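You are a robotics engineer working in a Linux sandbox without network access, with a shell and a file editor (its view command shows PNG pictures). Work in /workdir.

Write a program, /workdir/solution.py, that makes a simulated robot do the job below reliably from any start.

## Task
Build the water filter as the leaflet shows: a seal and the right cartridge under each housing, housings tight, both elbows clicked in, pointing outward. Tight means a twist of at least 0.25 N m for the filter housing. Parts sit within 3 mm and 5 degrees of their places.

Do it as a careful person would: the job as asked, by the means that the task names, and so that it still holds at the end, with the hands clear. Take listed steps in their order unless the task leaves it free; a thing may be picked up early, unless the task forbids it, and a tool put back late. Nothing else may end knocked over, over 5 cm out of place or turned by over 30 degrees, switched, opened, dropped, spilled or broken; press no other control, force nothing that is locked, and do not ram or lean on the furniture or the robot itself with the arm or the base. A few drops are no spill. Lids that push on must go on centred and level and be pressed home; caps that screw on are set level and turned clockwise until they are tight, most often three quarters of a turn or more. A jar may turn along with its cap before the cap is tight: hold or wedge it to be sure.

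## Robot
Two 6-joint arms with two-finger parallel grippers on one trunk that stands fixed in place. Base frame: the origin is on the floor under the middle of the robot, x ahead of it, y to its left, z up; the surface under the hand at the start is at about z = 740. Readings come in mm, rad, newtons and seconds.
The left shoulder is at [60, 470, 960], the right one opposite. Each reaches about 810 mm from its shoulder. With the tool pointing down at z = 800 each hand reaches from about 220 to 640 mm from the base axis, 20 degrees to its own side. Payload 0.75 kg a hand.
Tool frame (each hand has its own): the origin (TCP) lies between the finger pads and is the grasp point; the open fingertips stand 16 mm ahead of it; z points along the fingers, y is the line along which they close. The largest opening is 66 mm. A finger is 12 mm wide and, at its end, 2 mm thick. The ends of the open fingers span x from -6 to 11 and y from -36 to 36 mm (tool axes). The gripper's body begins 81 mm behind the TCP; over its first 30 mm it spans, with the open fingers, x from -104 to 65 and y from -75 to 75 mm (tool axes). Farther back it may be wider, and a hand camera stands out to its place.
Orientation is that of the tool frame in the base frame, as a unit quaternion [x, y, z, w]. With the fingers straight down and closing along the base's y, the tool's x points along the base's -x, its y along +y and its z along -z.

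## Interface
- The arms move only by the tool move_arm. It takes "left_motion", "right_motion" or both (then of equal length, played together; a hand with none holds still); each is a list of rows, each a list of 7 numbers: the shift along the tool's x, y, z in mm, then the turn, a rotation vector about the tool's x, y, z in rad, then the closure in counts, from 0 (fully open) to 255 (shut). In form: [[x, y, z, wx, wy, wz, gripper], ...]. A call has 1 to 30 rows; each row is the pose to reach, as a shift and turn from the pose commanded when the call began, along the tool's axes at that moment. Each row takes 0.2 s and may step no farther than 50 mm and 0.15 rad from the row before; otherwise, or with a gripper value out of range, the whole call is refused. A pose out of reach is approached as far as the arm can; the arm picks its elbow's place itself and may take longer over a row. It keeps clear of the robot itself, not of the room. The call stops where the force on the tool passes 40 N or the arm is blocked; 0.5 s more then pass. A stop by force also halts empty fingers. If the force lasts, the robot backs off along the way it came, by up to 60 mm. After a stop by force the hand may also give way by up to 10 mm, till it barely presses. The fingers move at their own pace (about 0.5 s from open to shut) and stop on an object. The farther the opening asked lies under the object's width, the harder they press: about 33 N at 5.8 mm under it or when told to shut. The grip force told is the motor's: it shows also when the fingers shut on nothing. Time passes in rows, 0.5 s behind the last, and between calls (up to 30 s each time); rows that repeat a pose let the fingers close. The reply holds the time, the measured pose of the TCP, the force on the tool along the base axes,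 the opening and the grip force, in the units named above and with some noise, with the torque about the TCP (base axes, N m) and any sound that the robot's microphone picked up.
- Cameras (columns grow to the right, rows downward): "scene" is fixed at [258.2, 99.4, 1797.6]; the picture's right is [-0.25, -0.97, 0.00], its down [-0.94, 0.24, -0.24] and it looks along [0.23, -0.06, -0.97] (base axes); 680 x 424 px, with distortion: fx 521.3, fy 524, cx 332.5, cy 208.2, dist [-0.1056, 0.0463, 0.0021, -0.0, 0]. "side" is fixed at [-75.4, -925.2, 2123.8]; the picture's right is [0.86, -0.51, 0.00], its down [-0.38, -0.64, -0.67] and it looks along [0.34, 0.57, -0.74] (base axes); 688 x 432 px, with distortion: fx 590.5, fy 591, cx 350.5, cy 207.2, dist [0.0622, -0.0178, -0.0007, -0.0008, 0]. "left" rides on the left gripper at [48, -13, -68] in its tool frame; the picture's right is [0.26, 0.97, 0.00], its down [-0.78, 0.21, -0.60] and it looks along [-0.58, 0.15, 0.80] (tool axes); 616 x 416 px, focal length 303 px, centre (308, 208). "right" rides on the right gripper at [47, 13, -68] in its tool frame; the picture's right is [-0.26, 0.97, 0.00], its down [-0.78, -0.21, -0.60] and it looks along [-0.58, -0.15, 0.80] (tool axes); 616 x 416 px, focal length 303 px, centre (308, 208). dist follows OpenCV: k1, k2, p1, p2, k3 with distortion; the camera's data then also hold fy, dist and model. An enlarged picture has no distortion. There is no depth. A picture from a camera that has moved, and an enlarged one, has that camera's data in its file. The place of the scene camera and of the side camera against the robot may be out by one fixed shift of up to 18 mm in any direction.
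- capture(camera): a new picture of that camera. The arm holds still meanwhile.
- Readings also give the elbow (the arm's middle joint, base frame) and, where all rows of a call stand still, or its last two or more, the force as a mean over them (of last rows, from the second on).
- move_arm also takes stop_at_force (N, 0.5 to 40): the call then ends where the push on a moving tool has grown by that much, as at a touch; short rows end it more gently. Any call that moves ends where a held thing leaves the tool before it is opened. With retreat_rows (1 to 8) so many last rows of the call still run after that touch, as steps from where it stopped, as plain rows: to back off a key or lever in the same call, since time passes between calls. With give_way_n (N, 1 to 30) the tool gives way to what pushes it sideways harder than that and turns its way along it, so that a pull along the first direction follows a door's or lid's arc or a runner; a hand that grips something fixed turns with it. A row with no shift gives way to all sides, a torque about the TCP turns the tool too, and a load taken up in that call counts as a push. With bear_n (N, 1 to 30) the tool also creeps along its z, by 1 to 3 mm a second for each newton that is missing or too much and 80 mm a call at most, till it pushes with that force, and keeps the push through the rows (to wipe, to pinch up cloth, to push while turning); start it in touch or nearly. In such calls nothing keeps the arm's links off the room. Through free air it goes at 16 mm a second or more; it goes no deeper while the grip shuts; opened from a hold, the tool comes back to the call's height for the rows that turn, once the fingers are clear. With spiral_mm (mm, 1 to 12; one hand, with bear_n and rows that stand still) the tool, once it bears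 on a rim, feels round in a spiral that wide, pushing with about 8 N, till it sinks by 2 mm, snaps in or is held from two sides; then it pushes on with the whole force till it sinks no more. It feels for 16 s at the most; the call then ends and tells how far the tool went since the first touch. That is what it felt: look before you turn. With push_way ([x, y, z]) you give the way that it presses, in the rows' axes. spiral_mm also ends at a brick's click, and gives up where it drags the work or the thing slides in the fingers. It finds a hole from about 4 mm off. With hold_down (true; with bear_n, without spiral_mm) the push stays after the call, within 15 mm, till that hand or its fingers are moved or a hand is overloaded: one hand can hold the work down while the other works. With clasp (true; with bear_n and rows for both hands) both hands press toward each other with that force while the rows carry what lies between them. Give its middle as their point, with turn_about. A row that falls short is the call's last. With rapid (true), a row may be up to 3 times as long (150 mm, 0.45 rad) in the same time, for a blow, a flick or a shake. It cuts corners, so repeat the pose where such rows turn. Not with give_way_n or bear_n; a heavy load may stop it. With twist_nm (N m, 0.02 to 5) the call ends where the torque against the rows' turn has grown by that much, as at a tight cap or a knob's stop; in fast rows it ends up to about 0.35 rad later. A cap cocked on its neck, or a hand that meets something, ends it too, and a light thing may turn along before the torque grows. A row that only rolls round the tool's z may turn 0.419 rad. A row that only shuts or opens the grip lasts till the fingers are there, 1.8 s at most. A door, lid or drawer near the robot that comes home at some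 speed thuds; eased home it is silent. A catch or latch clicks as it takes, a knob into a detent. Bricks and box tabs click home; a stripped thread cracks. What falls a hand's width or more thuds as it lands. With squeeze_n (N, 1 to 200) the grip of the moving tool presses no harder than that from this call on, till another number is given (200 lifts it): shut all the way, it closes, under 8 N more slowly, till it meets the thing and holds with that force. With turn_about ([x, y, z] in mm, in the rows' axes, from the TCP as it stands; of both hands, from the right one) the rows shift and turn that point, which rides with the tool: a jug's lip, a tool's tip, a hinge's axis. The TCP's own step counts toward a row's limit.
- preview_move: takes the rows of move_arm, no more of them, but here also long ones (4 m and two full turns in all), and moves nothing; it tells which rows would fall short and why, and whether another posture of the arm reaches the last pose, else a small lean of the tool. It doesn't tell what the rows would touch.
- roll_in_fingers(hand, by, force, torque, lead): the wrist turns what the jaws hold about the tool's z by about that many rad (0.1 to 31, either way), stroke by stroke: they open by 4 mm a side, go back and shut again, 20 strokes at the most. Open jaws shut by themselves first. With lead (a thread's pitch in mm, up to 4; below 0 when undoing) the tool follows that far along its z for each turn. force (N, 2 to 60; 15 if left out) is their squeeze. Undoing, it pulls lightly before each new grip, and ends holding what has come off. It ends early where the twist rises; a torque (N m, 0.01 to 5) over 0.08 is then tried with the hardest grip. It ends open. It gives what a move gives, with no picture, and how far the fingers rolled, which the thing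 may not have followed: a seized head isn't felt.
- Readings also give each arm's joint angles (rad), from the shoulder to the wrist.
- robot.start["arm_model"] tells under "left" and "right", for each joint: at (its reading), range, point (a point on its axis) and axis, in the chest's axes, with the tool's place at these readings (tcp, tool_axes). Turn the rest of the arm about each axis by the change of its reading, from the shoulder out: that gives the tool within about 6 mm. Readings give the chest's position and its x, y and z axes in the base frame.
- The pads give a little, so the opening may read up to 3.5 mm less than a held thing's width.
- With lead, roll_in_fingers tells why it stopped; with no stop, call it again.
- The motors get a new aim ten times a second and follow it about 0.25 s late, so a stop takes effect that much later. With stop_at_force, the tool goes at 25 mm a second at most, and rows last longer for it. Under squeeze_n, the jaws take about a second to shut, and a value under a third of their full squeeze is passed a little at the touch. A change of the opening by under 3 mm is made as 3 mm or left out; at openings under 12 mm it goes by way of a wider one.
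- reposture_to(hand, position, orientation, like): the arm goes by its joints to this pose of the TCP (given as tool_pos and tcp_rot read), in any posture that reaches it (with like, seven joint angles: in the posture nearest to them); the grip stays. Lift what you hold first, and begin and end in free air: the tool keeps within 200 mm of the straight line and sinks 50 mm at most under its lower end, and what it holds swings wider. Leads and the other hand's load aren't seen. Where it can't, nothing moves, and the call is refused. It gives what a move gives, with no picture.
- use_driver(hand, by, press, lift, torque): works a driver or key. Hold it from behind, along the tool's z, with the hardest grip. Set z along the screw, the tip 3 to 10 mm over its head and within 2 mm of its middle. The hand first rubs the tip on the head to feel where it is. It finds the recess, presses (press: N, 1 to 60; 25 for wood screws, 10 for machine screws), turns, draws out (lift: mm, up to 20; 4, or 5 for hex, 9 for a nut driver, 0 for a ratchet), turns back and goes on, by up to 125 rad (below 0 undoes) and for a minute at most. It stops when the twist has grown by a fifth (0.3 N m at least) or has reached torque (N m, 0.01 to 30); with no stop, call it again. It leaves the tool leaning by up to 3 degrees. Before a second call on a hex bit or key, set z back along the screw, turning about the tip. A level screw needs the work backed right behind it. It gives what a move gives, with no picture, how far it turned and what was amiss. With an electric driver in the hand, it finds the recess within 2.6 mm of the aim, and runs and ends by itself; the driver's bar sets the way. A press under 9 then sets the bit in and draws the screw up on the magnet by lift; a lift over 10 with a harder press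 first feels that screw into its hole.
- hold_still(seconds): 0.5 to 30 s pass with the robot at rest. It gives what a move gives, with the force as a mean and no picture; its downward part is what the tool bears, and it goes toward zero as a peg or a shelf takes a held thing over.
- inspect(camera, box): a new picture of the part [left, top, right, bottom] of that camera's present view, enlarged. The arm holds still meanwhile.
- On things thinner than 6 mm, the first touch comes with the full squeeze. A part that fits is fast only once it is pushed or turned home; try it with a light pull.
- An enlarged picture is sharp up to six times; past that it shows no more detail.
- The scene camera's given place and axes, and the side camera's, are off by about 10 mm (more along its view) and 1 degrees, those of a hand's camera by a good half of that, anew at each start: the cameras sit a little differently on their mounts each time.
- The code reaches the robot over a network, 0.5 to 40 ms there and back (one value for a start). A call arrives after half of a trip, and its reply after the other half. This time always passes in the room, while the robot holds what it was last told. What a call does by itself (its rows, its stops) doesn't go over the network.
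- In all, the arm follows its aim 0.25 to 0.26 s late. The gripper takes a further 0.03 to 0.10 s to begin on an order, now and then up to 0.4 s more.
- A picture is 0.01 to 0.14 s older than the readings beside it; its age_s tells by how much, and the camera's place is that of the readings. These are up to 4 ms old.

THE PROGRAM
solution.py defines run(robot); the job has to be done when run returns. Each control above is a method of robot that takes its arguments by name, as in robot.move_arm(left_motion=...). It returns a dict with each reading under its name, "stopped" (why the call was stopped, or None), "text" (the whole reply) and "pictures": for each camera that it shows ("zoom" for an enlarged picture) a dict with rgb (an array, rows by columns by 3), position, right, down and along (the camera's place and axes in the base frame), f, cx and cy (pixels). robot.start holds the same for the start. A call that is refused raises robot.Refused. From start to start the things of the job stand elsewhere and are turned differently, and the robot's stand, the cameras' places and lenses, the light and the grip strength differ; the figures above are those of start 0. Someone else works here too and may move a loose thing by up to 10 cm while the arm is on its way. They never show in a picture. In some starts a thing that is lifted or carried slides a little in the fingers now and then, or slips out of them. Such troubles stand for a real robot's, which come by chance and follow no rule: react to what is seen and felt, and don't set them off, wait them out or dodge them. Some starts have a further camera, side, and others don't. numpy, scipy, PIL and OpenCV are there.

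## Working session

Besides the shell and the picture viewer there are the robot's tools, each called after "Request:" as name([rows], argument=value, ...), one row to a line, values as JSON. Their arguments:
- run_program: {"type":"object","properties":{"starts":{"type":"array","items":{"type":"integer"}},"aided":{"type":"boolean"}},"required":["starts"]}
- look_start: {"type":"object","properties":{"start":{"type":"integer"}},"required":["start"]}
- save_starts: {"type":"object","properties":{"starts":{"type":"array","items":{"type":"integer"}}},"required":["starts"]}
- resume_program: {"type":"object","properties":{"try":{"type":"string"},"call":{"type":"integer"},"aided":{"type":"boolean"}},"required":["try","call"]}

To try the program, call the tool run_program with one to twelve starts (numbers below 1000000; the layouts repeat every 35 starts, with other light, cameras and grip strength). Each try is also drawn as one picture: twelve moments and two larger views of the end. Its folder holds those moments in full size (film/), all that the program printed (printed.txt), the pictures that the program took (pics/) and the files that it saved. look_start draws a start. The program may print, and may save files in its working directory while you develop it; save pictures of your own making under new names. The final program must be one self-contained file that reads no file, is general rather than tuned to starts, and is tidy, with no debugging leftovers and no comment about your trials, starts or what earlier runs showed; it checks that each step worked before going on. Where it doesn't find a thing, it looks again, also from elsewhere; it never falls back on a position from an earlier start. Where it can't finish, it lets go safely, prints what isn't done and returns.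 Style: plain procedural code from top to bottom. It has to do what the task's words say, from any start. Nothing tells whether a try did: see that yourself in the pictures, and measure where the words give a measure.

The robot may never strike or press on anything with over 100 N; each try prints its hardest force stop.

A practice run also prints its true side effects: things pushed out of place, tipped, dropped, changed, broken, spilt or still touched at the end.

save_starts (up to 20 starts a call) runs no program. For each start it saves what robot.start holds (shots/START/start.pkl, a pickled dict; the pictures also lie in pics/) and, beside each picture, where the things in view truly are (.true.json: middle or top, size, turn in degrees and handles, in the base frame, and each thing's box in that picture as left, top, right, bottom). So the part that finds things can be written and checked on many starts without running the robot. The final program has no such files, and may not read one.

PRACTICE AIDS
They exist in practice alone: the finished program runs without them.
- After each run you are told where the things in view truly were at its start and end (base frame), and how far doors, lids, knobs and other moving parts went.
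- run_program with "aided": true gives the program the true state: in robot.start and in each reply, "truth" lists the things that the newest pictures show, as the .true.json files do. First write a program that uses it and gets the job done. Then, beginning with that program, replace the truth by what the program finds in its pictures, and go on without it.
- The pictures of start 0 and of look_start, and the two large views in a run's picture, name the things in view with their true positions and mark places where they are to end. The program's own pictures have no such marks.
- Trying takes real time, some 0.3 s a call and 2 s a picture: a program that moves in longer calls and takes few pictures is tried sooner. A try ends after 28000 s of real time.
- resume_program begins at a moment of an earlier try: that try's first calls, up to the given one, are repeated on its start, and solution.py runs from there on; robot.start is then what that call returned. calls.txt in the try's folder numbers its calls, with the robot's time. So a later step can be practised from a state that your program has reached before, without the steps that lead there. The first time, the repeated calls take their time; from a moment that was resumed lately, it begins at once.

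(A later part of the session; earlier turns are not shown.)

```bash
cd /workdir && cat src/1*.py src/2*.py
```

```text
"""Builds the water filter: seals, cartridges, housings and elbows, in the leaflet's order.

Lengths are in mm, angles in rad, poses are 4 x 4 matrices in the base frame. The fixed
manifold serves as the target against which the arms and the cameras are calibrated.
"""
from itertools import product
from types import SimpleNamespace as Record

import cv2
import numpy as np
from scipy.spatial.transform import Rotation

# ---------------------------------------------------------------- geometry

UP = np.array([0.0, 0.0, 1.0])


def norm(v):
    return np.linalg.norm(v, axis=-1)


def unit(v):
    v = np.asarray(v, float)
    return v / (norm(v)[..., None] + 1e-12)


def wrap(angle, period=2 * np.pi):
    return (angle + period / 2) % period - period / 2


def rot(vector):
    return cv2.Rodrigues(np.array(vector, float))[0]


def rotvec(R):
    return Rotation.from_matrix(R).as_rotvec()


def spin(axis, angle):
    """Turn(s) about the x (0), y (1) or z (2) axis."""
    angle = np.asarray(angle, float)
    R = np.zeros(angle.shape + (3, 3))
    i, j = (axis + 1) % 3, (axis + 2) % 3
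    R[..., axis, axis] = 1
    R[..., i, i] = R[..., j, j] = np.cos(angle)
    R[..., j, i] = np.sin(angle)
    R[..., i, j] = -np.sin(angle)
    return R


def pose(place=(0, 0, 0), R=np.eye(3)):
    place = np.asarray(place, float)
    T = np.zeros(np.broadcast_shapes(place.shape[:-1], R.shape[:-2]) + (4, 4))
    T[..., :3, :3], T[..., :3, 3], T[..., 3, 3] = R, place, 1
    return T


def inv(T):
    return np.linalg.inv(T)


def twist(x):
    return pose(x[:3], rot(x[3:]))


def untwist(T):
    return np.r_[T[:3, 3], rotvec(T[:3, :3])]


def apply(T, points):
    points = np.asarray(points, float)
    if T.ndim == 2:
        return points @ T[:3, :3].T + T[:3, 3]
    return points @ np.swapaxes(T[..., :3, :3], -1, -2) + T[..., None, :3, 3]


def shifted(T, step):
    T = T.copy()
    T[..., :3, 3] += step
    return T


def difference(A, B):
    """Shift and turn from pose B to pose A, in base axes."""
    return np.r_[A[:3, 3] - B[:3, 3], rotvec(A[:3, :3] @ B[:3, :3].T)]


def moved(T, change):
    return pose(T[:3, 3] + change[:3], rot(change[3:]) @ T[:3, :3])


def turned(T, R, centre):
    """T turned by R about a point."""
    return pose(centre - R @ centre, R) @ T


def align(a, b):
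    """The smallest turn that takes direction a to direction b."""
    axis = np.cross(unit(a), unit(b))
    return rot(unit(axis) * np.arctan2(norm(axis), unit(a) @ unit(b)))


def unspun(T, like):
    """T, turned about its own z axis so as to come nearest to another pose."""
    return pose(T[:3, 3], align(like[:3, 2], T[:3, 2]) @ like[:3, :3])


def heading(v):
    return np.arctan2(v[..., 1], v[..., 0])


def lean(T):
    """Angle of a pose's z axis from the vertical."""
    return np.arccos(np.clip(T[..., 2, 2], -1, 1))


def circle(radius, z, n=32):
    a = np.arange(n) * 2 * np.pi / n
    return np.stack([radius * np.cos(a), radius * np.sin(a), np.full(n, float(z))], 1)


def lathe(*profile, n=32):
    """Corner points of a convex body of revolution; the profile lists (radius, z)."""
    return np.concatenate([circle(r, z, n) for r, z in profile])


def cuboid(low, high):
    return np.array([[x, y, z] for x in (low[0], high[0]) for y in (low[1], high[1])
                     for z in (low[2], high[2])], float)


# ---------------------------------------------------------------- arm model

SIDE = {"left": -1.0, "right": 1.0}
UPPER, FORE, HAND, CRANK = 305.853, 300.0, 199.744, 0.19595
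JOINT_LOW = np.array([-2.9, -1.7, 0.45, -2.9, 0.33, -2.9])
JOINT_HIGH = np.array([2.9, 1.15, 2.9, 2.9, 2.08, 2.9])
GIVE = np.array([5.0, 2.9, 2.9, 17.0, 10.0, 30.0]) * 1e-3    # rad per N m of the arm's own weight
YIELD = np.array([5.0, 7.0, 5.0, 17.0, 11.0, 30.0]) * 1e-3   # the same for a load on the tool
FRICTION = np.array([4.3, 2.0, 2.0, 2.0, 1.2, 4.0]) * 1e-3   # rad that a joint trails by
DRAG = 1.35e-3                                               # and so much more per N m that it bears
OPEN = 66.0
DOWN = np.diag([-1.0, 1.0, -1.0])


def shoulder(hand):
    return np.array([60.0, -470.0 * SIDE[hand], 960.0])


def chain(hand, q):
    """Tool pose, elbow, wrist centre and joint axes at the joint angles q."""
    s = SIDE[hand]
    waist = spin(2, s * q[..., 0])
    elbow = shoulder(hand) + UPPER * (waist @ spin(1, q[..., 1] + CRANK))[..., 2]
    forearm = waist @ spin(1, q[..., 1] + q[..., 2] - np.pi / 2)
    wrist = elbow + FORE * forearm[..., 0]
    rolled = forearm @ spin(0, s * q[..., 3])
    R = rolled @ spin(1, q[..., 4]) @ spin(0, s * q[..., 5]) @ spin(1, np.pi / 2)
    axes = np.stack([s * waist[..., 2], waist[..., 1], waist[..., 1], s * forearm[..., 0],
                     rolled[..., 1], s * R[..., 2]], -2)
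    return pose(wrist + HAND * R[..., 2], R), elbow, wrist, axes


def forward(hand, q):
    return chain(hand, q)[0]


def inverse(hand, T):
    """Joint angles for tool poses; a pose out of reach gives a straight arm."""
    s = SIDE[hand]
    wrist = T[..., :3, 3] - HAND * T[..., :3, 2] - shoulder(hand)
    bend = np.arccos(np.clip((norm(wrist) ** 2 - UPPER ** 2 - FORE ** 2) / (2 * UPPER * FORE), -1, 1))
    raised = np.arctan2(norm(wrist[..., :2]), wrist[..., 2])
    q2 = raised - np.arctan2(FORE * np.sin(bend), UPPER + FORE * np.cos(bend)) - CRANK
    q3 = bend + CRANK
    forearm = spin(2, heading(wrist)) @ spin(1, q2 + q3 - np.pi / 2)
    M = np.swapaxes(forearm, -1, -2) @ T[..., :3, :3] @ spin(1, -np.pi / 2)
    return np.stack([s * heading(wrist), q2, q3, s * np.arctan2(M[..., 1, 0], -M[..., 2, 0]),
                     np.arccos(np.clip(M[..., 0, 0], -1, 1)), s * np.arctan2(M[..., 0, 1], M[..., 0, 2])], -1)


def slack(q):
    """How far the joints are from their nearest limit."""
    return np.minimum(q - JOINT_LOW, JOINT_HIGH - q).min(-1)


def jacobian(hand, q):
    T, elbow, wrist, axes = chain(hand, q)
    pivots = np.array([shoulder(hand), shoulder(hand), elbow, wrist, wrist, wrist])
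    return np.vstack([np.cross(axes, T[:3, 3] - pivots).T, axes.T])


def weight_torque(hand, q):
    """Torque of the arm's own weight on each joint."""
    T, elbow, wrist, axes = chain(hand, q)
    base = shoulder(hand)
    masses = [(1, base + 0.7 * (elbow - base), 0.8), (2, elbow + 0.35 * (wrist - elbow), 0.35),
              (3, elbow + 0.85 * (wrist - elbow), 0.45), (4, wrist + 47 * T[:3, 2], 0.15),
              (5, apply(T, [-15, 0, -120]), 0.7)]
    pivots = [base, base, elbow, wrist, wrist, wrist]
    return np.array([axes[i] @ np.cross(sum(kg * (p - pivots[i]) for k, p, kg in masses if k >= i), -9.81e-3 * UP)
                     for i in range(6)])


def lead(hand, q, way):
    """By how much the order has to lead each joint that is to go this way (-1 to 1), for sag and friction."""
    torque = weight_torque(hand, q)
    return (FRICTION + DRAG * np.abs(torque)) * way - GIVE * torque


def tool_axes(tilt, azimuth, roll=0.0):
    """Fingers down, tilted toward the azimuth; without roll the camera is on the lower side."""
    return spin(2, azimuth) @ spin(1, -np.asarray(tilt)) @ DOWN @ spin(2, roll)


# ---------------------------------------------------------------- arm control

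def read_arm(arm, reply):
    """Takes over a reply's readings; joint angles and tool pose are merged into one estimate."""
    q = np.array(reply[arm.hand + "_joint angles"])[[0, 1, 3, 4, 5, 6]]
    T = pose(reply[arm.hand + "_tool_pos"], Rotation.from_quat(reply[arm.hand + "_tcp_rot"]).as_matrix())
    weight = 1 / np.repeat([0.15, 0.0015], 3)
    A = np.vstack([jacobian(arm.hand, q) * weight[:, None], np.eye(6) / 0.0007])
    b = np.r_[difference(T, forward(arm.hand, q)) * weight, np.zeros(6)]
    arm.read = q + np.linalg.lstsq(A, b, rcond=None)[0]
    arm.width = reply[arm.hand + "_gripper_width"]
    arm.wrench = np.r_[reply[arm.hand + "_wrist_force"], reply[arm.hand + "_wrist_torque"]]


def make_arm(hand, start):
    arm = Record(hand=hand, offsets=np.zeros(6), way=np.zeros(6), trim=np.zeros(6), closure=0, held=None,
                 hold=None, grasp=None)
    read_arm(arm, start)
    guess_aim(arm)
    return arm


def guess_aim(arm):
    """Takes the arm to be commanded to the pose that holds it where it is."""
    arm.aim = forward(arm.hand, arm.read + lead(arm.hand, arm.read, 0.7 * arm.way))
    arm.trim = np.zeros(6)


def joints(arm):
    return arm.read + arm.offsets


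def tool(arm):
    return forward(arm.hand, joints(arm))


def send(job, arm, aims, **options):
    """Plays commanded poses as rows; tells whether the call was refused, was stopped or fell short."""
    rows = [[float(x) for x in untwist(inv(arm.aim) @ T)] + [arm.closure] for T in aims]
    try:
        reply = job.robot.move_arm(**{arm.hand + "_motion": rows}, **options)
    except job.robot.Refused:
        return True
    for each in job.arms.values():
        read_arm(each, reply)
    arm.aim, job.report = aims[-1], reply["text"]
    halted = bool(reply["stopped"]) or "out of reach" in reply["text"]
    if halted:
        arm.way = np.zeros(6)
        guess_aim(arm)
    return halted


def follow(job, arm, path, pace=1.0, rest=1, trend=np.zeros(6), **options):
    """Leads the joints through the path's postures, allowing for sag and friction.

    A joint with a clear trend is taken to go that way. Tells whether the move was halted.
    """
    orders, before = [inverse(arm.hand, arm.aim)], joints(arm)
    for q in path:
        change = np.where(np.abs(trend) > 0.002, trend, q - before)
        arm.way = np.where(np.abs(change) > 0.0008, np.sign(change), arm.way)
        order = q - arm.offsets + lead(arm.hand, q, arm.way) + arm.trim
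        order[2] = max(order[2], CRANK + 0.03)
        probes = forward(arm.hand, np.linspace(orders[-1], order, 9))
        steps = np.abs([difference(b, a) for a, b in zip(probes, probes[1:])])
        count = int(8 * max(norm(steps[:, :3]).max() / 44, norm(steps[:, 3:]).max() / 0.135) / pace) + 1
        orders += list(np.linspace(orders[-1], order, max(count, 1 + (len(path) == 1)) + 1)[1:])
        before = q
    aims = list(forward(arm.hand, np.array(orders[1:])))
    for k in range(0, len(aims), 28):
        last = k + 28 >= len(aims)
        if send(job, arm, aims[k:k + 28] + aims[-1:] * (rest * last), **options):
            return True
    return False


def correct(arm, error):
    """Folds a share of the tool's error (shift and turn) into the arm's trim."""
    weight = np.repeat([1.0, 150.0], 3)
    J = jacobian(arm.hand, joints(arm)) * weight[:, None]
    step = np.linalg.solve(J.T @ J + 15.0 ** 2 * np.eye(6), J.T @ (error * weight * np.repeat([0.4, 0.25], 3)))
    arm.trim = np.clip(arm.trim + step, -0.04, 0.04)


def glide(job, arm, start, goal, step=8.0, stall=5.0, tolerance=None):
    """Goes the straight line from start to goal, step by step, and keeps the tool on it.

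    It ends early where the tool stays behind by stall mm: it has met something. With a tolerance,
    it lingers at the goal till the tool is that near to the line. Returns how far it is short of the goal.
    """
    change = difference(goal, start)
    way, count = unit(change[:3]), int(np.ceil(norm(change[:3]) / step))
    trend = (inverse(arm.hand, goal) - inverse(arm.hand, start)) * 8 / norm(change[:3])
    behind = 0.0
    for k in range(count + 6):
        t = min(k / count, 1)
        trend = trend * ((k <= count) | (np.arange(6) == 1))
        T = moved(start, t * change)
        stopped = follow(job, arm, [inverse(arm.hand, T)], 0.4, 0, trend)
        error = difference(T, tool(arm))
        ahead = way @ error[:3]
        behind = 0.5 * behind + ahead * (k > 1)
        there = t == 1 and (tolerance is None or norm(error[:3] - ahead * way) < tolerance and ahead < 2.5)
        if stopped or behind > stall or there:
            break
        correct(arm, error)
    return way @ difference(goal, tool(arm))[:3]


def bear(job, arm, force):
    """Shifts the arm's aim so that the room pushes on the tool with this force; tells whether it was halted."""
    lack = np.r_[(force - arm.wrench[:3]) * 1e-3, -arm.wrench[3:]]
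    order = inverse(arm.hand, arm.aim)
    orders = order - np.outer([0.25, 0.5, 0.75, 0.75, 0.75], YIELD * (jacobian(arm.hand, arm.read).T @ lack))
    return send(job, arm, forward(arm.hand, orders))


def closure_for(width):
    return int(np.clip(round(255 * (1 - width / OPEN)), 0, 255))


def set_opening(job, arm, width, **options):
    """Moves the fingers to this opening while the arm stands still."""
    arm.closure = closure_for(width)
    send(job, arm, [arm.aim] * 3, **options)
```

```bash
cd /workdir && cat src/3*.py src/40*.py
```

```text
# ---------------------------------------------------------------- cameras and outline fitting

def as_view(picture, T=None):
    """A picture with its lens data; T replaces the camera pose that came with it."""
    if T is None:
        U, _, V = np.linalg.svd(np.array([picture["right"], picture["down"], picture["along"]]).T)
        T = pose(picture["position"], U @ V)
    dist = picture.get("dist")
    return Record(T=T, f=np.array([picture["f"], picture.get("fy", picture["f"])], float),
                  centre=np.array([picture["cx"], picture["cy"]]) - 0.5,
                  dist=None if dist is None else np.array(dist, float),
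                  rgb=np.asarray(picture["rgb"], np.float32), channels={}, hidden=None)


def pixel(view, points):
    """Pixels of points given in the camera's own frame."""
    x = points[..., :2] / np.maximum(points[..., 2:], 1.0)
    if view.dist is not None:
        k1, k2, p1, p2, k3 = view.dist
        a, b = x[..., 0], x[..., 1]
        r = np.minimum(a * a + b * b, 1.5)
        gain = 1 + r * (k1 + r * (k2 + r * k3))
        x = np.stack([a * gain + 2 * p1 * a * b + p2 * (r + 2 * a * a),
                      b * gain + p1 * (r + 2 * b * b) + 2 * p2 * a * b], -1)
    return x * view.f + view.centre


def project(view, points):
    return pixel(view, apply(inv(view.T), points))


def at_height(view, pixels, z):
    """Where the rays through these pixels meet the level z."""
    x = (np.asarray(pixels, float) - view.centre) / view.f
    if view.dist is not None:
        x = cv2.undistortPoints(x.reshape(-1, 1, 2), np.eye(3), view.dist).reshape(x.shape)
    ray = np.concatenate([x, np.ones_like(x[..., :1])], -1) @ view.T[:3, :3].T
    return view.T[:3, 3] + ray * (z - view.T[2, 3]) / ray[..., 2:]


def in_picture(view, u, margin=3):
    size = np.array(view.rgb.shape[1::-1])
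    return ((u > margin) & (u < size - 1 - margin)).all(-1)


def sample(image, u):
    """Image values at (fractional) pixels."""
    flat = u.reshape(-1, 2).astype(np.float32)
    grid = np.pad(flat, ((0, -len(flat) % 512 + 512), (0, 0))).reshape(-1, 512, 2)
    values = cv2.remap(image, grid, None, cv2.INTER_LINEAR, borderMode=cv2.BORDER_REPLICATE)
    return values.reshape((-1,) + image.shape[2:])[:len(flat)].reshape(u.shape[:-1] + image.shape[2:])


def channel(view, colour):
    """An image that is high on things of this colour."""
    if colour not in view.channels:
        r, g, b = np.moveaxis(cv2.GaussianBlur(view.rgb, (0, 0), 0.7), 2, 0)
        grey = (r + g + b) / 3
        if colour == "blue":
            image = (b - r) / (0.5 * (b + r) + 90)
        elif colour == "red":
            image = (r - g) / (0.5 * (r + g) + 90)
        elif colour == "orange":
            image = (r - b) / (0.5 * (r + b) + 90)
        elif colour == "white":
            image = np.log(np.minimum(np.minimum(r, g), b) + 120) * 1.6
        else:
            image = -np.log(np.maximum(np.maximum(r, g), b) + 60) * 1.2
        view.channels[colour] = image.astype(np.float32)
    return view.channels[colour]


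def hulls(view, M, pieces):
    """For each convex piece at pose M (camera frame): its outline's corners, own and in pixels."""
    result = []
    for piece in pieces:
        seen = apply(M, piece)
        if seen[:, 2].min() < 8:
            continue
        u = pixel(view, seen)
        order = cv2.convexHull(u.astype(np.float32), clockwise=False, returnPoints=False)[:, 0]
        if len(order) > 2:
            result.append((piece[order], u[order], seen[order, 2]))
    return result


def covered(u, corners, margin=0.0):
    """Which pixels lie within a convex outline, grown by the margin."""
    edge = unit(np.roll(corners, -1, 0) - corners)
    normal = np.stack([edge[:, 1], -edge[:, 0]], 1)
    return (u @ normal.T - (corners * normal).sum(1)).max(1) < margin


def silhouette(view, M, pieces, count=160):
    """Points on the outer outline of convex pieces, with their outward normals in the picture."""
    shapes = hulls(view, M, pieces)
    points, normals = [np.zeros((0, 3))], [np.zeros((0, 2))]
    if shapes:
        extent = np.ptp(np.clip(np.concatenate([s[1] for s in shapes]), 0, 700), axis=0)
        spacing = max(2 * extent.sum() / count, 0.7)
    for k, (own, u, depth) in enumerate(shapes):
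        step = np.roll(u, -1, 0) - u
        run = np.r_[0, np.cumsum(norm(step))]
        along = np.arange(spacing / 2, run[-1], spacing)
        i = np.searchsorted(run, along, "right") - 1
        j = (i + 1) % len(u)
        t = (along - run[i]) / (run[i + 1] - run[i])
        normal = unit(np.stack([step[i, 1], -step[i, 0]], 1))
        outside = u[i] + t[:, None] * step[i] + 0.6 * normal
        keep = in_picture(view, outside)
        for other, shape in enumerate(shapes):
            if other != k:
                keep &= ~covered(outside, shape[1])
        t = t * depth[i] / (t * depth[i] + (1 - t) * depth[j])
        points.append((own[i] + t[:, None] * (own[j] - own[i]))[keep])
        normals.append(normal[keep])
    return np.concatenate(points), np.concatenate(normals)


def crease(view, M, marks):
    """The same for fixed edges; each mark is a point, its tangent and the way to the low side."""
    seen = apply(M, marks[:, 0])
    u = pixel(view, seen)
    tangent, low = (pixel(view, seen + 0.1 * marks[:, k] @ M[:3, :3].T) - u for k in (1, 2))
    normal = unit(np.stack([tangent[:, 1], -tangent[:, 0]], 1))
    normal *= np.sign((normal * low).sum(1))[:, None]
    keep = (seen[:, 2] > 8) & in_picture(view, u)
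    return marks[keep, 0], normal[keep]


def round_marks(centre, radius, n, sign=1):
    out = circle(1, 0, n)
    return np.stack([centre + radius * out, np.cross(UP, out), sign * out], 1)


def straight_marks(a, b, low, n):
    a, b = np.array(a, float), np.array(b, float)
    t = (np.arange(n)[:, None] + 0.5) / n
    return np.stack([a + (b - a) * t, np.tile(unit(b - a), (n, 1)), np.tile(low, (n, 1))], 1)


def torus_marks(M, radius, tube, n=64):
    """Inner and outer outline of a ring as the camera sees it."""
    middle = circle(radius, tube, n)
    tangent = np.cross(UP, circle(1, 0, n))
    across = unit(np.cross(tangent, middle - inv(M)[:3, 3]))
    return np.concatenate([np.stack([middle + s * tube * across, tangent, s * across], 1) for s in (1, -1)])


def edges(view, M, model, count):
    """Edge points of a model at pose M (camera frame), and their normals in the picture."""
    found = [silhouette(view, M, model.pieces, count)]
    if model.torus:
        found.append(crease(view, M, torus_marks(M, *model.torus)))
    if model.marks is not None:
        found.append(crease(view, M, model.marks))
    return [np.concatenate(column) for column in zip(*found)]


def outline(view, M, model):
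    """The edge points that nothing known hides, with their normals and pixels."""
    points, normals = edges(view, M, model, 160)
    u = pixel(view, apply(M, points))
    if view.hidden is not None and len(u):
        keep = sample(view.hidden, u) > apply(M, points)[:, 2]
        points, normals, u = points[keep], normals[keep], u[keep]
    return points, normals, u


def edge_offsets(view, model, u, normals, spread):
    """Distance along each normal to the likeliest edge, and how clear that edge is (0 to 1)."""
    reach = int(2.5 * spread + 3)
    s = np.arange(-reach, reach + 0.01, 0.5)
    profile = sample(channel(view, model.colour), u[:, None] + normals[:, None] * s[None, :, None])
    fall = profile[:, :-2] - profile[:, 2:]
    fall = np.abs(fall) if model.either_way else np.maximum(fall, 0)
    s = s[1:-1]
    best = (fall ** 2 / (1 + fall / (4 * model.contrast)) * np.exp(-s ** 2 / (2 * spread ** 2))).argmax(1)
    weight = fall ** 2 * (np.abs(s[None] - s[best][:, None]) <= 1.6)
    strength = fall[np.arange(len(best)), best]
    return (weight * s).sum(1) / (weight.sum(1) + 1e-12), strength ** 2 / (strength ** 2 + model.contrast ** 2)


def edge_terms(view, T, model, spread):
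    """Edge offsets of a model at pose T, their change with the model's own twist, and weights."""
    M = inv(view.T) @ T
    points, normals, u = outline(view, M, model)
    if len(points) < 4:
        return np.zeros(0), np.zeros((0, 6)), np.zeros(0)
    offsets, clear = edge_offsets(view, model, u, normals, spread)
    seen = apply(M, points)
    grad = np.stack([((pixel(view, seen + 0.01 * axis) - u) * normals).sum(1) / 0.01 for axis in M[:3, :3].T], 1)
    return offsets, np.hstack([grad, np.cross(points, grad)]), clear


def doubt(T, frame, shift, turn):
    """Covariance of pose T that may be off by so much along and about the axes of a frame."""
    R = frame[:3, :3]
    lever = np.cross(R.T, T[:3, 3] - frame[:3, 3]).T
    A = np.block([[R, lever], [np.zeros((3, 3)), R]]) * np.r_[np.broadcast_to(shift, 3), np.broadcast_to(turn, 3)]
    return A @ A.T


def fit_pose(views, model, T, covariance, spreads=(8, 6, 4, 3, 2, 1.5, 1.2), prior=None):
    """Fits a model's outline to the views from pose T; it is drawn toward the prior pose (or T).

    The result holds the pose, the share of the outline that lies on clear edges, their count,
    and the information that the edges gave.
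    """
    prior = T if prior is None else prior
    stiffness = np.linalg.inv(covariance)
    for spread in spreads:
        terms = [edge_terms(view, T, model, spread) for view in views]
        offsets, J, clear = (np.concatenate(column) for column in zip(*terms))
        if len(offsets) < 12:
            return Record(T=prior, share=0.0, count=0, info=np.zeros((6, 6)))
        J = J @ np.kron(np.eye(2), T[:3, :3].T)
        x = np.zeros(6)
        for k in range(6):
            scale = spread * (1.0 if k < 2 else 0.5)
            weight = clear / (1 + ((offsets - J @ x) / scale) ** 2) ** 2 / spread ** 2
            info = J.T @ (J * weight[:, None])
            x = np.linalg.solve(info + stiffness, J.T @ (weight * offsets) - stiffness @ difference(T, prior))
        T = moved(T, x)
    good = (np.abs(offsets - J @ x) < spreads[-1]) & (clear > 0.35)
    return Record(T=T, share=good.mean(), count=int(good.sum()), info=info)


def edge_field(view, model, blur):
    """Direction in which the model's channel falls, of length near 1 on clear edges."""
    key = (model.colour, model.contrast, blur)
    if key not in view.channels:
        image = cv2.GaussianBlur(channel(view, model.colour), (0, 0), blur)
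        field = -np.dstack([cv2.Sobel(image, cv2.CV_32F, 1, 0), cv2.Sobel(image, cv2.CV_32F, 0, 1)]) / 8
        view.channels[key] = field / (norm(field)[..., None] + np.float32(0.25 * model.contrast / (blur + 0.5)))
    return view.channels[key]


def move_scores(view, model, T, moves, blur, count=70):
    """How well the outline at pose T, after each of the moves, lies on edges (0 to 1)."""
    points, normals = edges(view, inv(view.T) @ T, model, count)
    if len(points) < 12:
        return np.zeros(len(moves))
    keep = np.linspace(0, len(points) - 1, min(count, len(points))).astype(int)
    seen = apply(inv(view.T) @ moves @ T, points[keep])
    u = pixel(view, seen)
    match = (sample(edge_field(view, model, blur), u) * normals[keep]).sum(-1)
    match = (np.abs(match) if model.either_way else np.maximum(match, 0)) ** 3 * in_picture(view, u)
    if view.hidden is None:
        return match.mean(1)
    shown = sample(view.hidden, u) > seen[..., 2]
    return (match * shown).sum(1) / np.where(shown, 1, 0.3).sum(1)


def grid(reach, pitch):
    """Points that fill a box of these half sizes."""
    lines = [np.arange(-(r // p), r // p + 1) * p for r, p in zip(reach, np.broadcast_to(pitch, len(reach)))]
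    return np.stack(np.meshgrid(*lines), -1).reshape(-1, len(reach))


def best_start(view, model, poses, moves, blur):
    """Of these poses, each after every one of the moves, the one whose outline meets the most edges."""
    scores = np.array([move_scores(view, model, T, moves, blur) for T in poses])
    i, j = np.unravel_index(scores.argmax(), scores.shape)
    return moves[j] @ poses[i]


def make_model(colour, pieces=(), marks=None, torus=None, contrast=0.04, either_way=False):
    return Record(colour=colour, pieces=list(pieces), marks=marks, torus=torus, contrast=contrast,
                  either_way=either_way)


# ---------------------------------------------------------------- taking pictures

TABLE = 740.0
WORK_AREA = cuboid([200, -700, TABLE], [860, 700, TABLE + 60])


def enlarge(job, camera, box, T=None):
    """An enlarged view of a box (left, top, right, bottom) of a camera's picture."""
    height, width = job.robot.start["pictures"][camera]["rgb"].shape[:2]
    box = np.clip(np.round(box), 0, [width, height, width, height]).astype(int)
    return as_view(job.robot.inspect(camera=camera, box=box.tolist())["pictures"]["zoom"], T)


def table_view(job):
    """The work area as the scene camera sees it, stitched from enlarged pictures."""
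    whole = as_view(job.robot.start["pictures"]["scene"], job.scene)
    size = np.array(whole.rgb.shape[1::-1])
    corners = np.clip(project(whole, WORK_AREA), 0, size)
    low, span = corners.min(0), np.ptp(corners, axis=0)
    scale = norm(whole.T[:3, 3] - WORK_AREA.mean(0)) / whole.f[0] / 1.35
    counts = np.ceil(span * scale / size - 0.15).astype(int)
    tile = span / counts
    tiles = [enlarge(job, "scene", np.r_[low + tile * k - 8, low + tile * k + tile + 8], whole.T)
             for k in np.ndindex(*counts)]
    f = whole.f[0] * scale
    first = np.min([-t.centre / t.f for t in tiles], 0) * f
    last = np.max([(t.rgb.shape[1::-1] - t.centre) / t.f for t in tiles], 0) * f
    rgb = np.empty(tuple((last - first).astype(int)[::-1]) + (3,), np.float32)
    rgb[:] = np.median(tiles[0].rgb, (0, 1))
    for t in tiles:
        warp = np.c_[np.diag(f / t.f), -t.centre * f / t.f - first]
        cv2.warpAffine(t.rgb, warp, rgb.shape[1::-1], rgb, cv2.INTER_LINEAR, cv2.BORDER_TRANSPARENT)
    return Record(T=whole.T, f=np.array([f, f]), centre=-first, dist=None, rgb=rgb, channels={}, hidden=None)


# ---------------------------------------------------------------- shapes of the things

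DECK = 40.0                      # height of the manifold's top over the table
PITCH, PORT = 85.0, 148.0        # bosses and ports along the manifold
BOSS, SPIGOT, COLLAR = 12.0, 30.0, 3.2    # heights over the manifold's top

MANIFOLD = make_model("white", marks=np.concatenate(
    [straight_marks([s * 40.1, -170, 0], [s * 40.1, 170, 0], [s, 0, 0], 70) for s in (-1, 1)]
    + [straight_marks([-40, s * 170, 0], [40, s * 170, 0], [0, s, 0], 24) for s in (-1, 1)]
    + [round_marks([0, s * PORT, 1.4], 10.35, 20, -1) for s in (-1, 1)]
    + [round_marks([0, s * PITCH, BOSS + 0.2], 21.5, 30) for s in (-1, 0, 1)]
    + [round_marks([0, s * PITCH, SPIGOT], 4.95, 10) for s in (-1, 0, 1)]))


def block(low, high, T=np.eye(4), is_round=False):
    """A box that takes up room; a round one is a cylinder about its z axis."""
    low, high = np.array(low, float), np.array(high, float)
    return Record(T=T @ pose((low + high) / 2), half=(high - low) / 2, is_round=is_round)


def drum(radius, bottom, top, T=np.eye(4)):
    return block([-radius, -radius, bottom], [radius, radius, top], T, True)


def resting(R, middle, height, turns):
    """Poses with the middle over the origin and this far above the table, turned all ways."""
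    lying = pose([0, 0, TABLE + height], R) @ pose(-np.array(middle, float))
    return [pose(R=spin(2, angle)) @ lying for angle in turns]


def fan(count, span=2 * np.pi):
    return np.arange(count) * span / count


def make_kind(name, model, blocks, middle, rests, level, pitch):
    """level: how far its colour channel stands out; pitch: step of the search for it."""
    return Record(name=name, model=model, blocks=blocks, middle=np.array(middle, float), rests=rests,
                  level=level, pitch=pitch)


def cartridge_kind(name, colour, level):
    bore = round_marks([0, 0, 101.6], 8.3, 24, 1 if colour == "black" else -1)
    pieces = [lathe((r, low), (r, high)) for r, low, high in ((20.9, 0.4, 7), (20.5, 7, 95), (20.9, 95, 101.6))]
    model = make_model(colour, pieces, bore, either_way=colour == "white")
    rests = resting(np.eye(3), [0, 0, 51], 51, [0]) + resting(spin(1, np.pi / 2), [0, 0, 51], 21, fan(24))
    return make_kind(name, model, [drum(21, 0, 102)], [0, 0, 51], rests, level, 4)


def elbow_kind(colour):
    branch = pose([0, 0, 18.1], spin(1, np.pi / 2))
    model = make_model(colour, [lathe((3.25, -15.7), (4.7, -13.7), (4.7, 0), n=20),
                                lathe((9, 0), (9, 24.9), (6.3, 28), n=24),
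                                apply(branch, lathe((7.85, 0), (7.85, 22), n=24))], contrast=0.06)
    blocks = [drum(4.7, -15.7, 0), drum(9, 0, 28), drum(7.85, 0, 25, branch)]
    rests = [T for s in (1, -1) for T in resting(spin(1, 0.045) @ spin(0, s * np.pi / 2), [4, 0, 12], 8.9, fan(24))]
    return make_kind(colour + " elbow", model, blocks, [4, 0, 12], rests, 0.25, 2.5)


HOUSING = make_kind(
    "housing",
    make_model("blue", [lathe((28.65, 0.3), (28.65, 14)), lathe((27.15, 14), (27.15, 106)),
                        lathe((27.5, 106), (27.5, 117), (20.2, 121.8)), lathe((17.4, 121.8), (17.4, 141.8), n=6)],
               contrast=0.035),
    [drum(29, 0, 14), drum(27.6, 14, 121), drum(17.4, 121, 142)], [0, 0, 65],
    resting(np.eye(3), [0, 0, 65], 65, [0]) + resting(spin(1, 1.584), [0, 0, 65], 28.3, fan(36)), 0.25, 5)
SEAL = make_kind("seal", make_model("black", torus=(26.3, 2.0), contrast=0.08), [drum(28.3, 0, 4)], [0, 0, 2],
                 [pose([0, 0, TABLE])], 0.35, 2)
CARTRIDGES = [cartridge_kind("sediment cartridge", "white", 0.25), cartridge_kind("carbon cartridge", "black", 0.15),
              cartridge_kind("softener cartridge", "orange", 0.4)]
ELBOWS = [elbow_kind("red"), elbow_kind("blue")]
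BOARD = make_kind(
    "board", make_model("orange", [cuboid([-110, -65, 0], [110, 65, 7])]),
    [block([-110, -65, 0], [110, 65, 8])] + [drum(12, 0, 21, pose([85, y, 0])) for y in (-27, 27)]
    + [block([x - 14, y - 31, 0], [x + 14, y + 31, 18]) for x, y in ((-77, -32), (13, -32), (-32, 31))],
    [0, 0, 0], resting(np.eye(3), [0, 0, 0], 0, fan(36, np.pi) - np.pi), 0.25, 6)
LEAFLET = make_kind(
    "leaflet", make_model("white", [np.array([[0, s * 210, 0] for s in (-1, 1)]
                                             + [[149, s * 210, 265] for s in (-1, 1)], float)]),
    [block([0, -210, 0], [90, 210, 304], pose(R=spin(1, 0.512)))],
    [40, 0, 70], resting(np.eye(3), [40, 0, 70], 70, np.radians(np.arange(-20, 21, 2))), 0.15, 6)
BASE = make_kind(
    "manifold", MANIFOLD,
    [block([-40, -170, -DECK], [40, 170, 0]), block([-46, -190, -DECK], [46, 190, 4 - DECK])]
    + [drum(r, 0, h, pose([0, y, 0])) for y in (-PITCH, 0, PITCH) for r, h in ((23, BOSS), (6, SPIGOT))],
    [0, 0, 0], resting(np.eye(3), [0, 0, 0], DECK, np.radians(np.arange(-20, 21, 2))), 0.15, 4)
PARTS = [HOUSING] * 3 + CARTRIDGES + ELBOWS + [SEAL] * 3


def middle(thing):
    return apply(thing.T, thing.kind.middle)


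# ---------------------------------------------------------------- finding things

def hide_behind(view, T, pieces):
    """Notes in the view that these convex pieces hide what lies behind them."""
    if view.hidden is None:
        view.hidden = np.full(view.rgb.shape[:2], 1e4, np.float32)
    for _, u, depth in hulls(view, inv(view.T) @ T, pieces):
        mask = np.zeros(view.hidden.shape, np.uint8)
        corners = np.clip(u, -5000, 5000).round().astype(np.int32)
        cv2.fillConvexPoly(mask, corners, 1)
        cv2.polylines(mask, [corners], True, 1, 5)
        view.hidden[(mask > 0) & (view.hidden > depth.min())] = depth.min()


def rest_doubt(kind, T, across, leaning=False):
    """How a thing that rests somewhere may be off: mostly along its support, unless it leans on something."""
    height, tilt = (3, 0.15) if leaning else (0.4, 0.02) if kind in ELBOWS else (1.5, 0.008)
    return (doubt(T, pose(apply(T, kind.middle)), [across, across, height], [tilt, tilt, 0.18])
            + doubt(T, T, 0, [0, 0, 0.3 * (kind is HOUSING)]))


def laid_flat(kind, T, fixtures):
    """The pose of rest on the table, or on a fixture's flat top, that is nearest to T."""
    matters = [1, 1, 1] if kind in ELBOWS else [0, 0, 1]
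    rest = min(kind.rests, key=lambda R: norm((R[2, :3] - T[2, :3]) * matters))
    turn = (heading(T[:3, 2]) - heading(rest[:3, 2])) * (lean(rest) > 0.5)
    centre = apply(T, kind.middle)
    flat = pose(np.r_[centre[:2], ground(fixtures, centre[None])], spin(2, turn)) @ rest
    return flat if kind in ELBOWS else unspun(flat, T)


def ground(fixtures, points):
    """Height over the table of the flat top that lies under each point."""
    height = np.zeros(len(points))
    for fixture in fixtures:
        for part in fixture.kind.blocks:
            T = fixture.T @ part.T
            if not part.is_round and lean(T) < 0.1:
                over = (np.abs(apply(inv(T), points))[:, :2] < part.half[:2] + 3).all(1)
                height = np.maximum(height, over * (T[2, 3] + part.half[2] - TABLE))
    return height


def likeness(view, kind, T):
    """How much the view looks like this kind of thing at pose T, by outline and by colour (0 to 1)."""
    score = move_scores(view, kind.model, T, np.eye(4)[None], 0.8, 200)[0]
    _, _, u = outline(view, inv(view.T) @ T, kind.model)
    if len(u) < 12:
        return 0.0
    if kind.model.pieces:
        image = channel(view, kind.model.colour)
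        inside = np.concatenate([u + share * (u.mean(0) - u) for share in (0.15, 0.3, 0.5)])
        tint = np.percentile(sample(image, inside), 75) - np.median(image[::8, ::8])
        score *= np.clip(tint / kind.level, 0, 1)
    return score


def attitudes(kind):
    """Poses with the middle at the origin that, between them, show a kind of thing in all its different ways."""
    count, turns = (100, fan(16)) if kind in ELBOWS else (300, fan(1))
    k = np.arange(count)
    slope = np.arccos(1 - (k + 0.5) / count * (2 if kind is HOUSING or kind in ELBOWS else 1))
    R = (spin(2, 2.4 * k) @ spin(1, slope))[:, None] @ spin(2, turns)
    return pose(R=R.reshape(-1, 3, 3)) @ pose(-kind.middle)


def fit_anyhow(views, kind, centre, reach=28):
    """Fit to two views of a thing in any attitude, with its middle within reach of the centre."""
    pixels_per_mm = [view.f[0] / norm(view.T[:3, 3] - centre) for view in views]
    blurs = [round(max(0.8, 0.4 * kind.pitch * each), 1) for each in pixels_per_mm]
    across = pose(grid((reach, reach, 0), max(kind.pitch, 3)) @ views[0].T[:3, :3].T)
    found = []
    for T in shifted(attitudes(kind), centre):
        scores = move_scores(views[0], kind.model, T, across, blurs[0], 48)
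        found.append((scores.max(), across[scores.argmax()] @ T))
    spreads = np.mean(pixels_per_mm) * np.array([4, 3, 2, 1.5, 1, 0.7, 0.6]) + 0.4
    fits = []
    for _, T in sorted(found, key=lambda item: -item[0])[:30]:
        along = pose(grid([reach], 2) * unit(apply(T, kind.middle) - views[0].T[:3, 3]))
        T = best_start(views[1], kind.model, [T], along, blurs[1])
        fits.append(fit_pose(views, kind.model, T, doubt(T, T @ pose(kind.middle), 10, 0.4), spreads))
    return max(fits, key=lambda fit: fit.share * np.sqrt(fit.count))


def scan(view, kind, centre, reach, fixtures=(), count=8):
    """Fits of a kind of thing at rest within reach (x, y) of the centre, the best first."""
    pixels_per_mm = view.f[0] / norm(view.T[:3, 3] - np.r_[centre[:2], TABLE])
    image = channel(view, kind.model.colour)
    marked = (image - np.median(image[::8, ::8]) > kind.level).astype(np.uint8)
    marked = cv2.dilate(marked, np.ones((int(50 * pixels_per_mm) + 1,) * 2, np.uint8))
    spots = grid((*reach, 0), kind.pitch) + np.r_[centre[:2], 0]
    u = project(view, spots + apply(kind.rests[0], kind.middle))
    spots = spots[in_picture(view, u) & (sample(marked, u) > 0)]
    spots[:, 2] = ground(fixtures, spots)
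    cells, cell = np.unique(np.round(spots / 60) * 60, axis=0, return_inverse=True)
    blur = round(max(0.8, 0.4 * kind.pitch * pixels_per_mm), 1)
    found = []
    for k, place in enumerate(cells):
        moves = pose(spots[cell.ravel() == k] - place)
        for rest in kind.rests:
            scores = move_scores(view, kind.model, shifted(rest, place), moves, blur, 48)
            found.append((scores.max(), moves[scores.argmax()] @ shifted(rest, place)))
    fits, tried = [], []
    for _, T in sorted(found, key=lambda item: -item[0])[:300]:
        if len(tried) < count and all(norm(apply(T, kind.middle) - apply(S, kind.middle)) > 25
                                      or np.trace(T[:3, :3] @ S[:3, :3].T) < 2.5 for S in tried):
            tried.append(T)
            covariance = rest_doubt(kind, T, 6, kind in ELBOWS)
            fit = fit_pose([view], kind.model, T, covariance, blur * np.array([2, 1.5, 1, 1]) + 0.4)
            fit.score = likeness(view, kind, fit.T)
            fits.append(fit)
    return sorted(fits, key=lambda fit: -fit.score)
```

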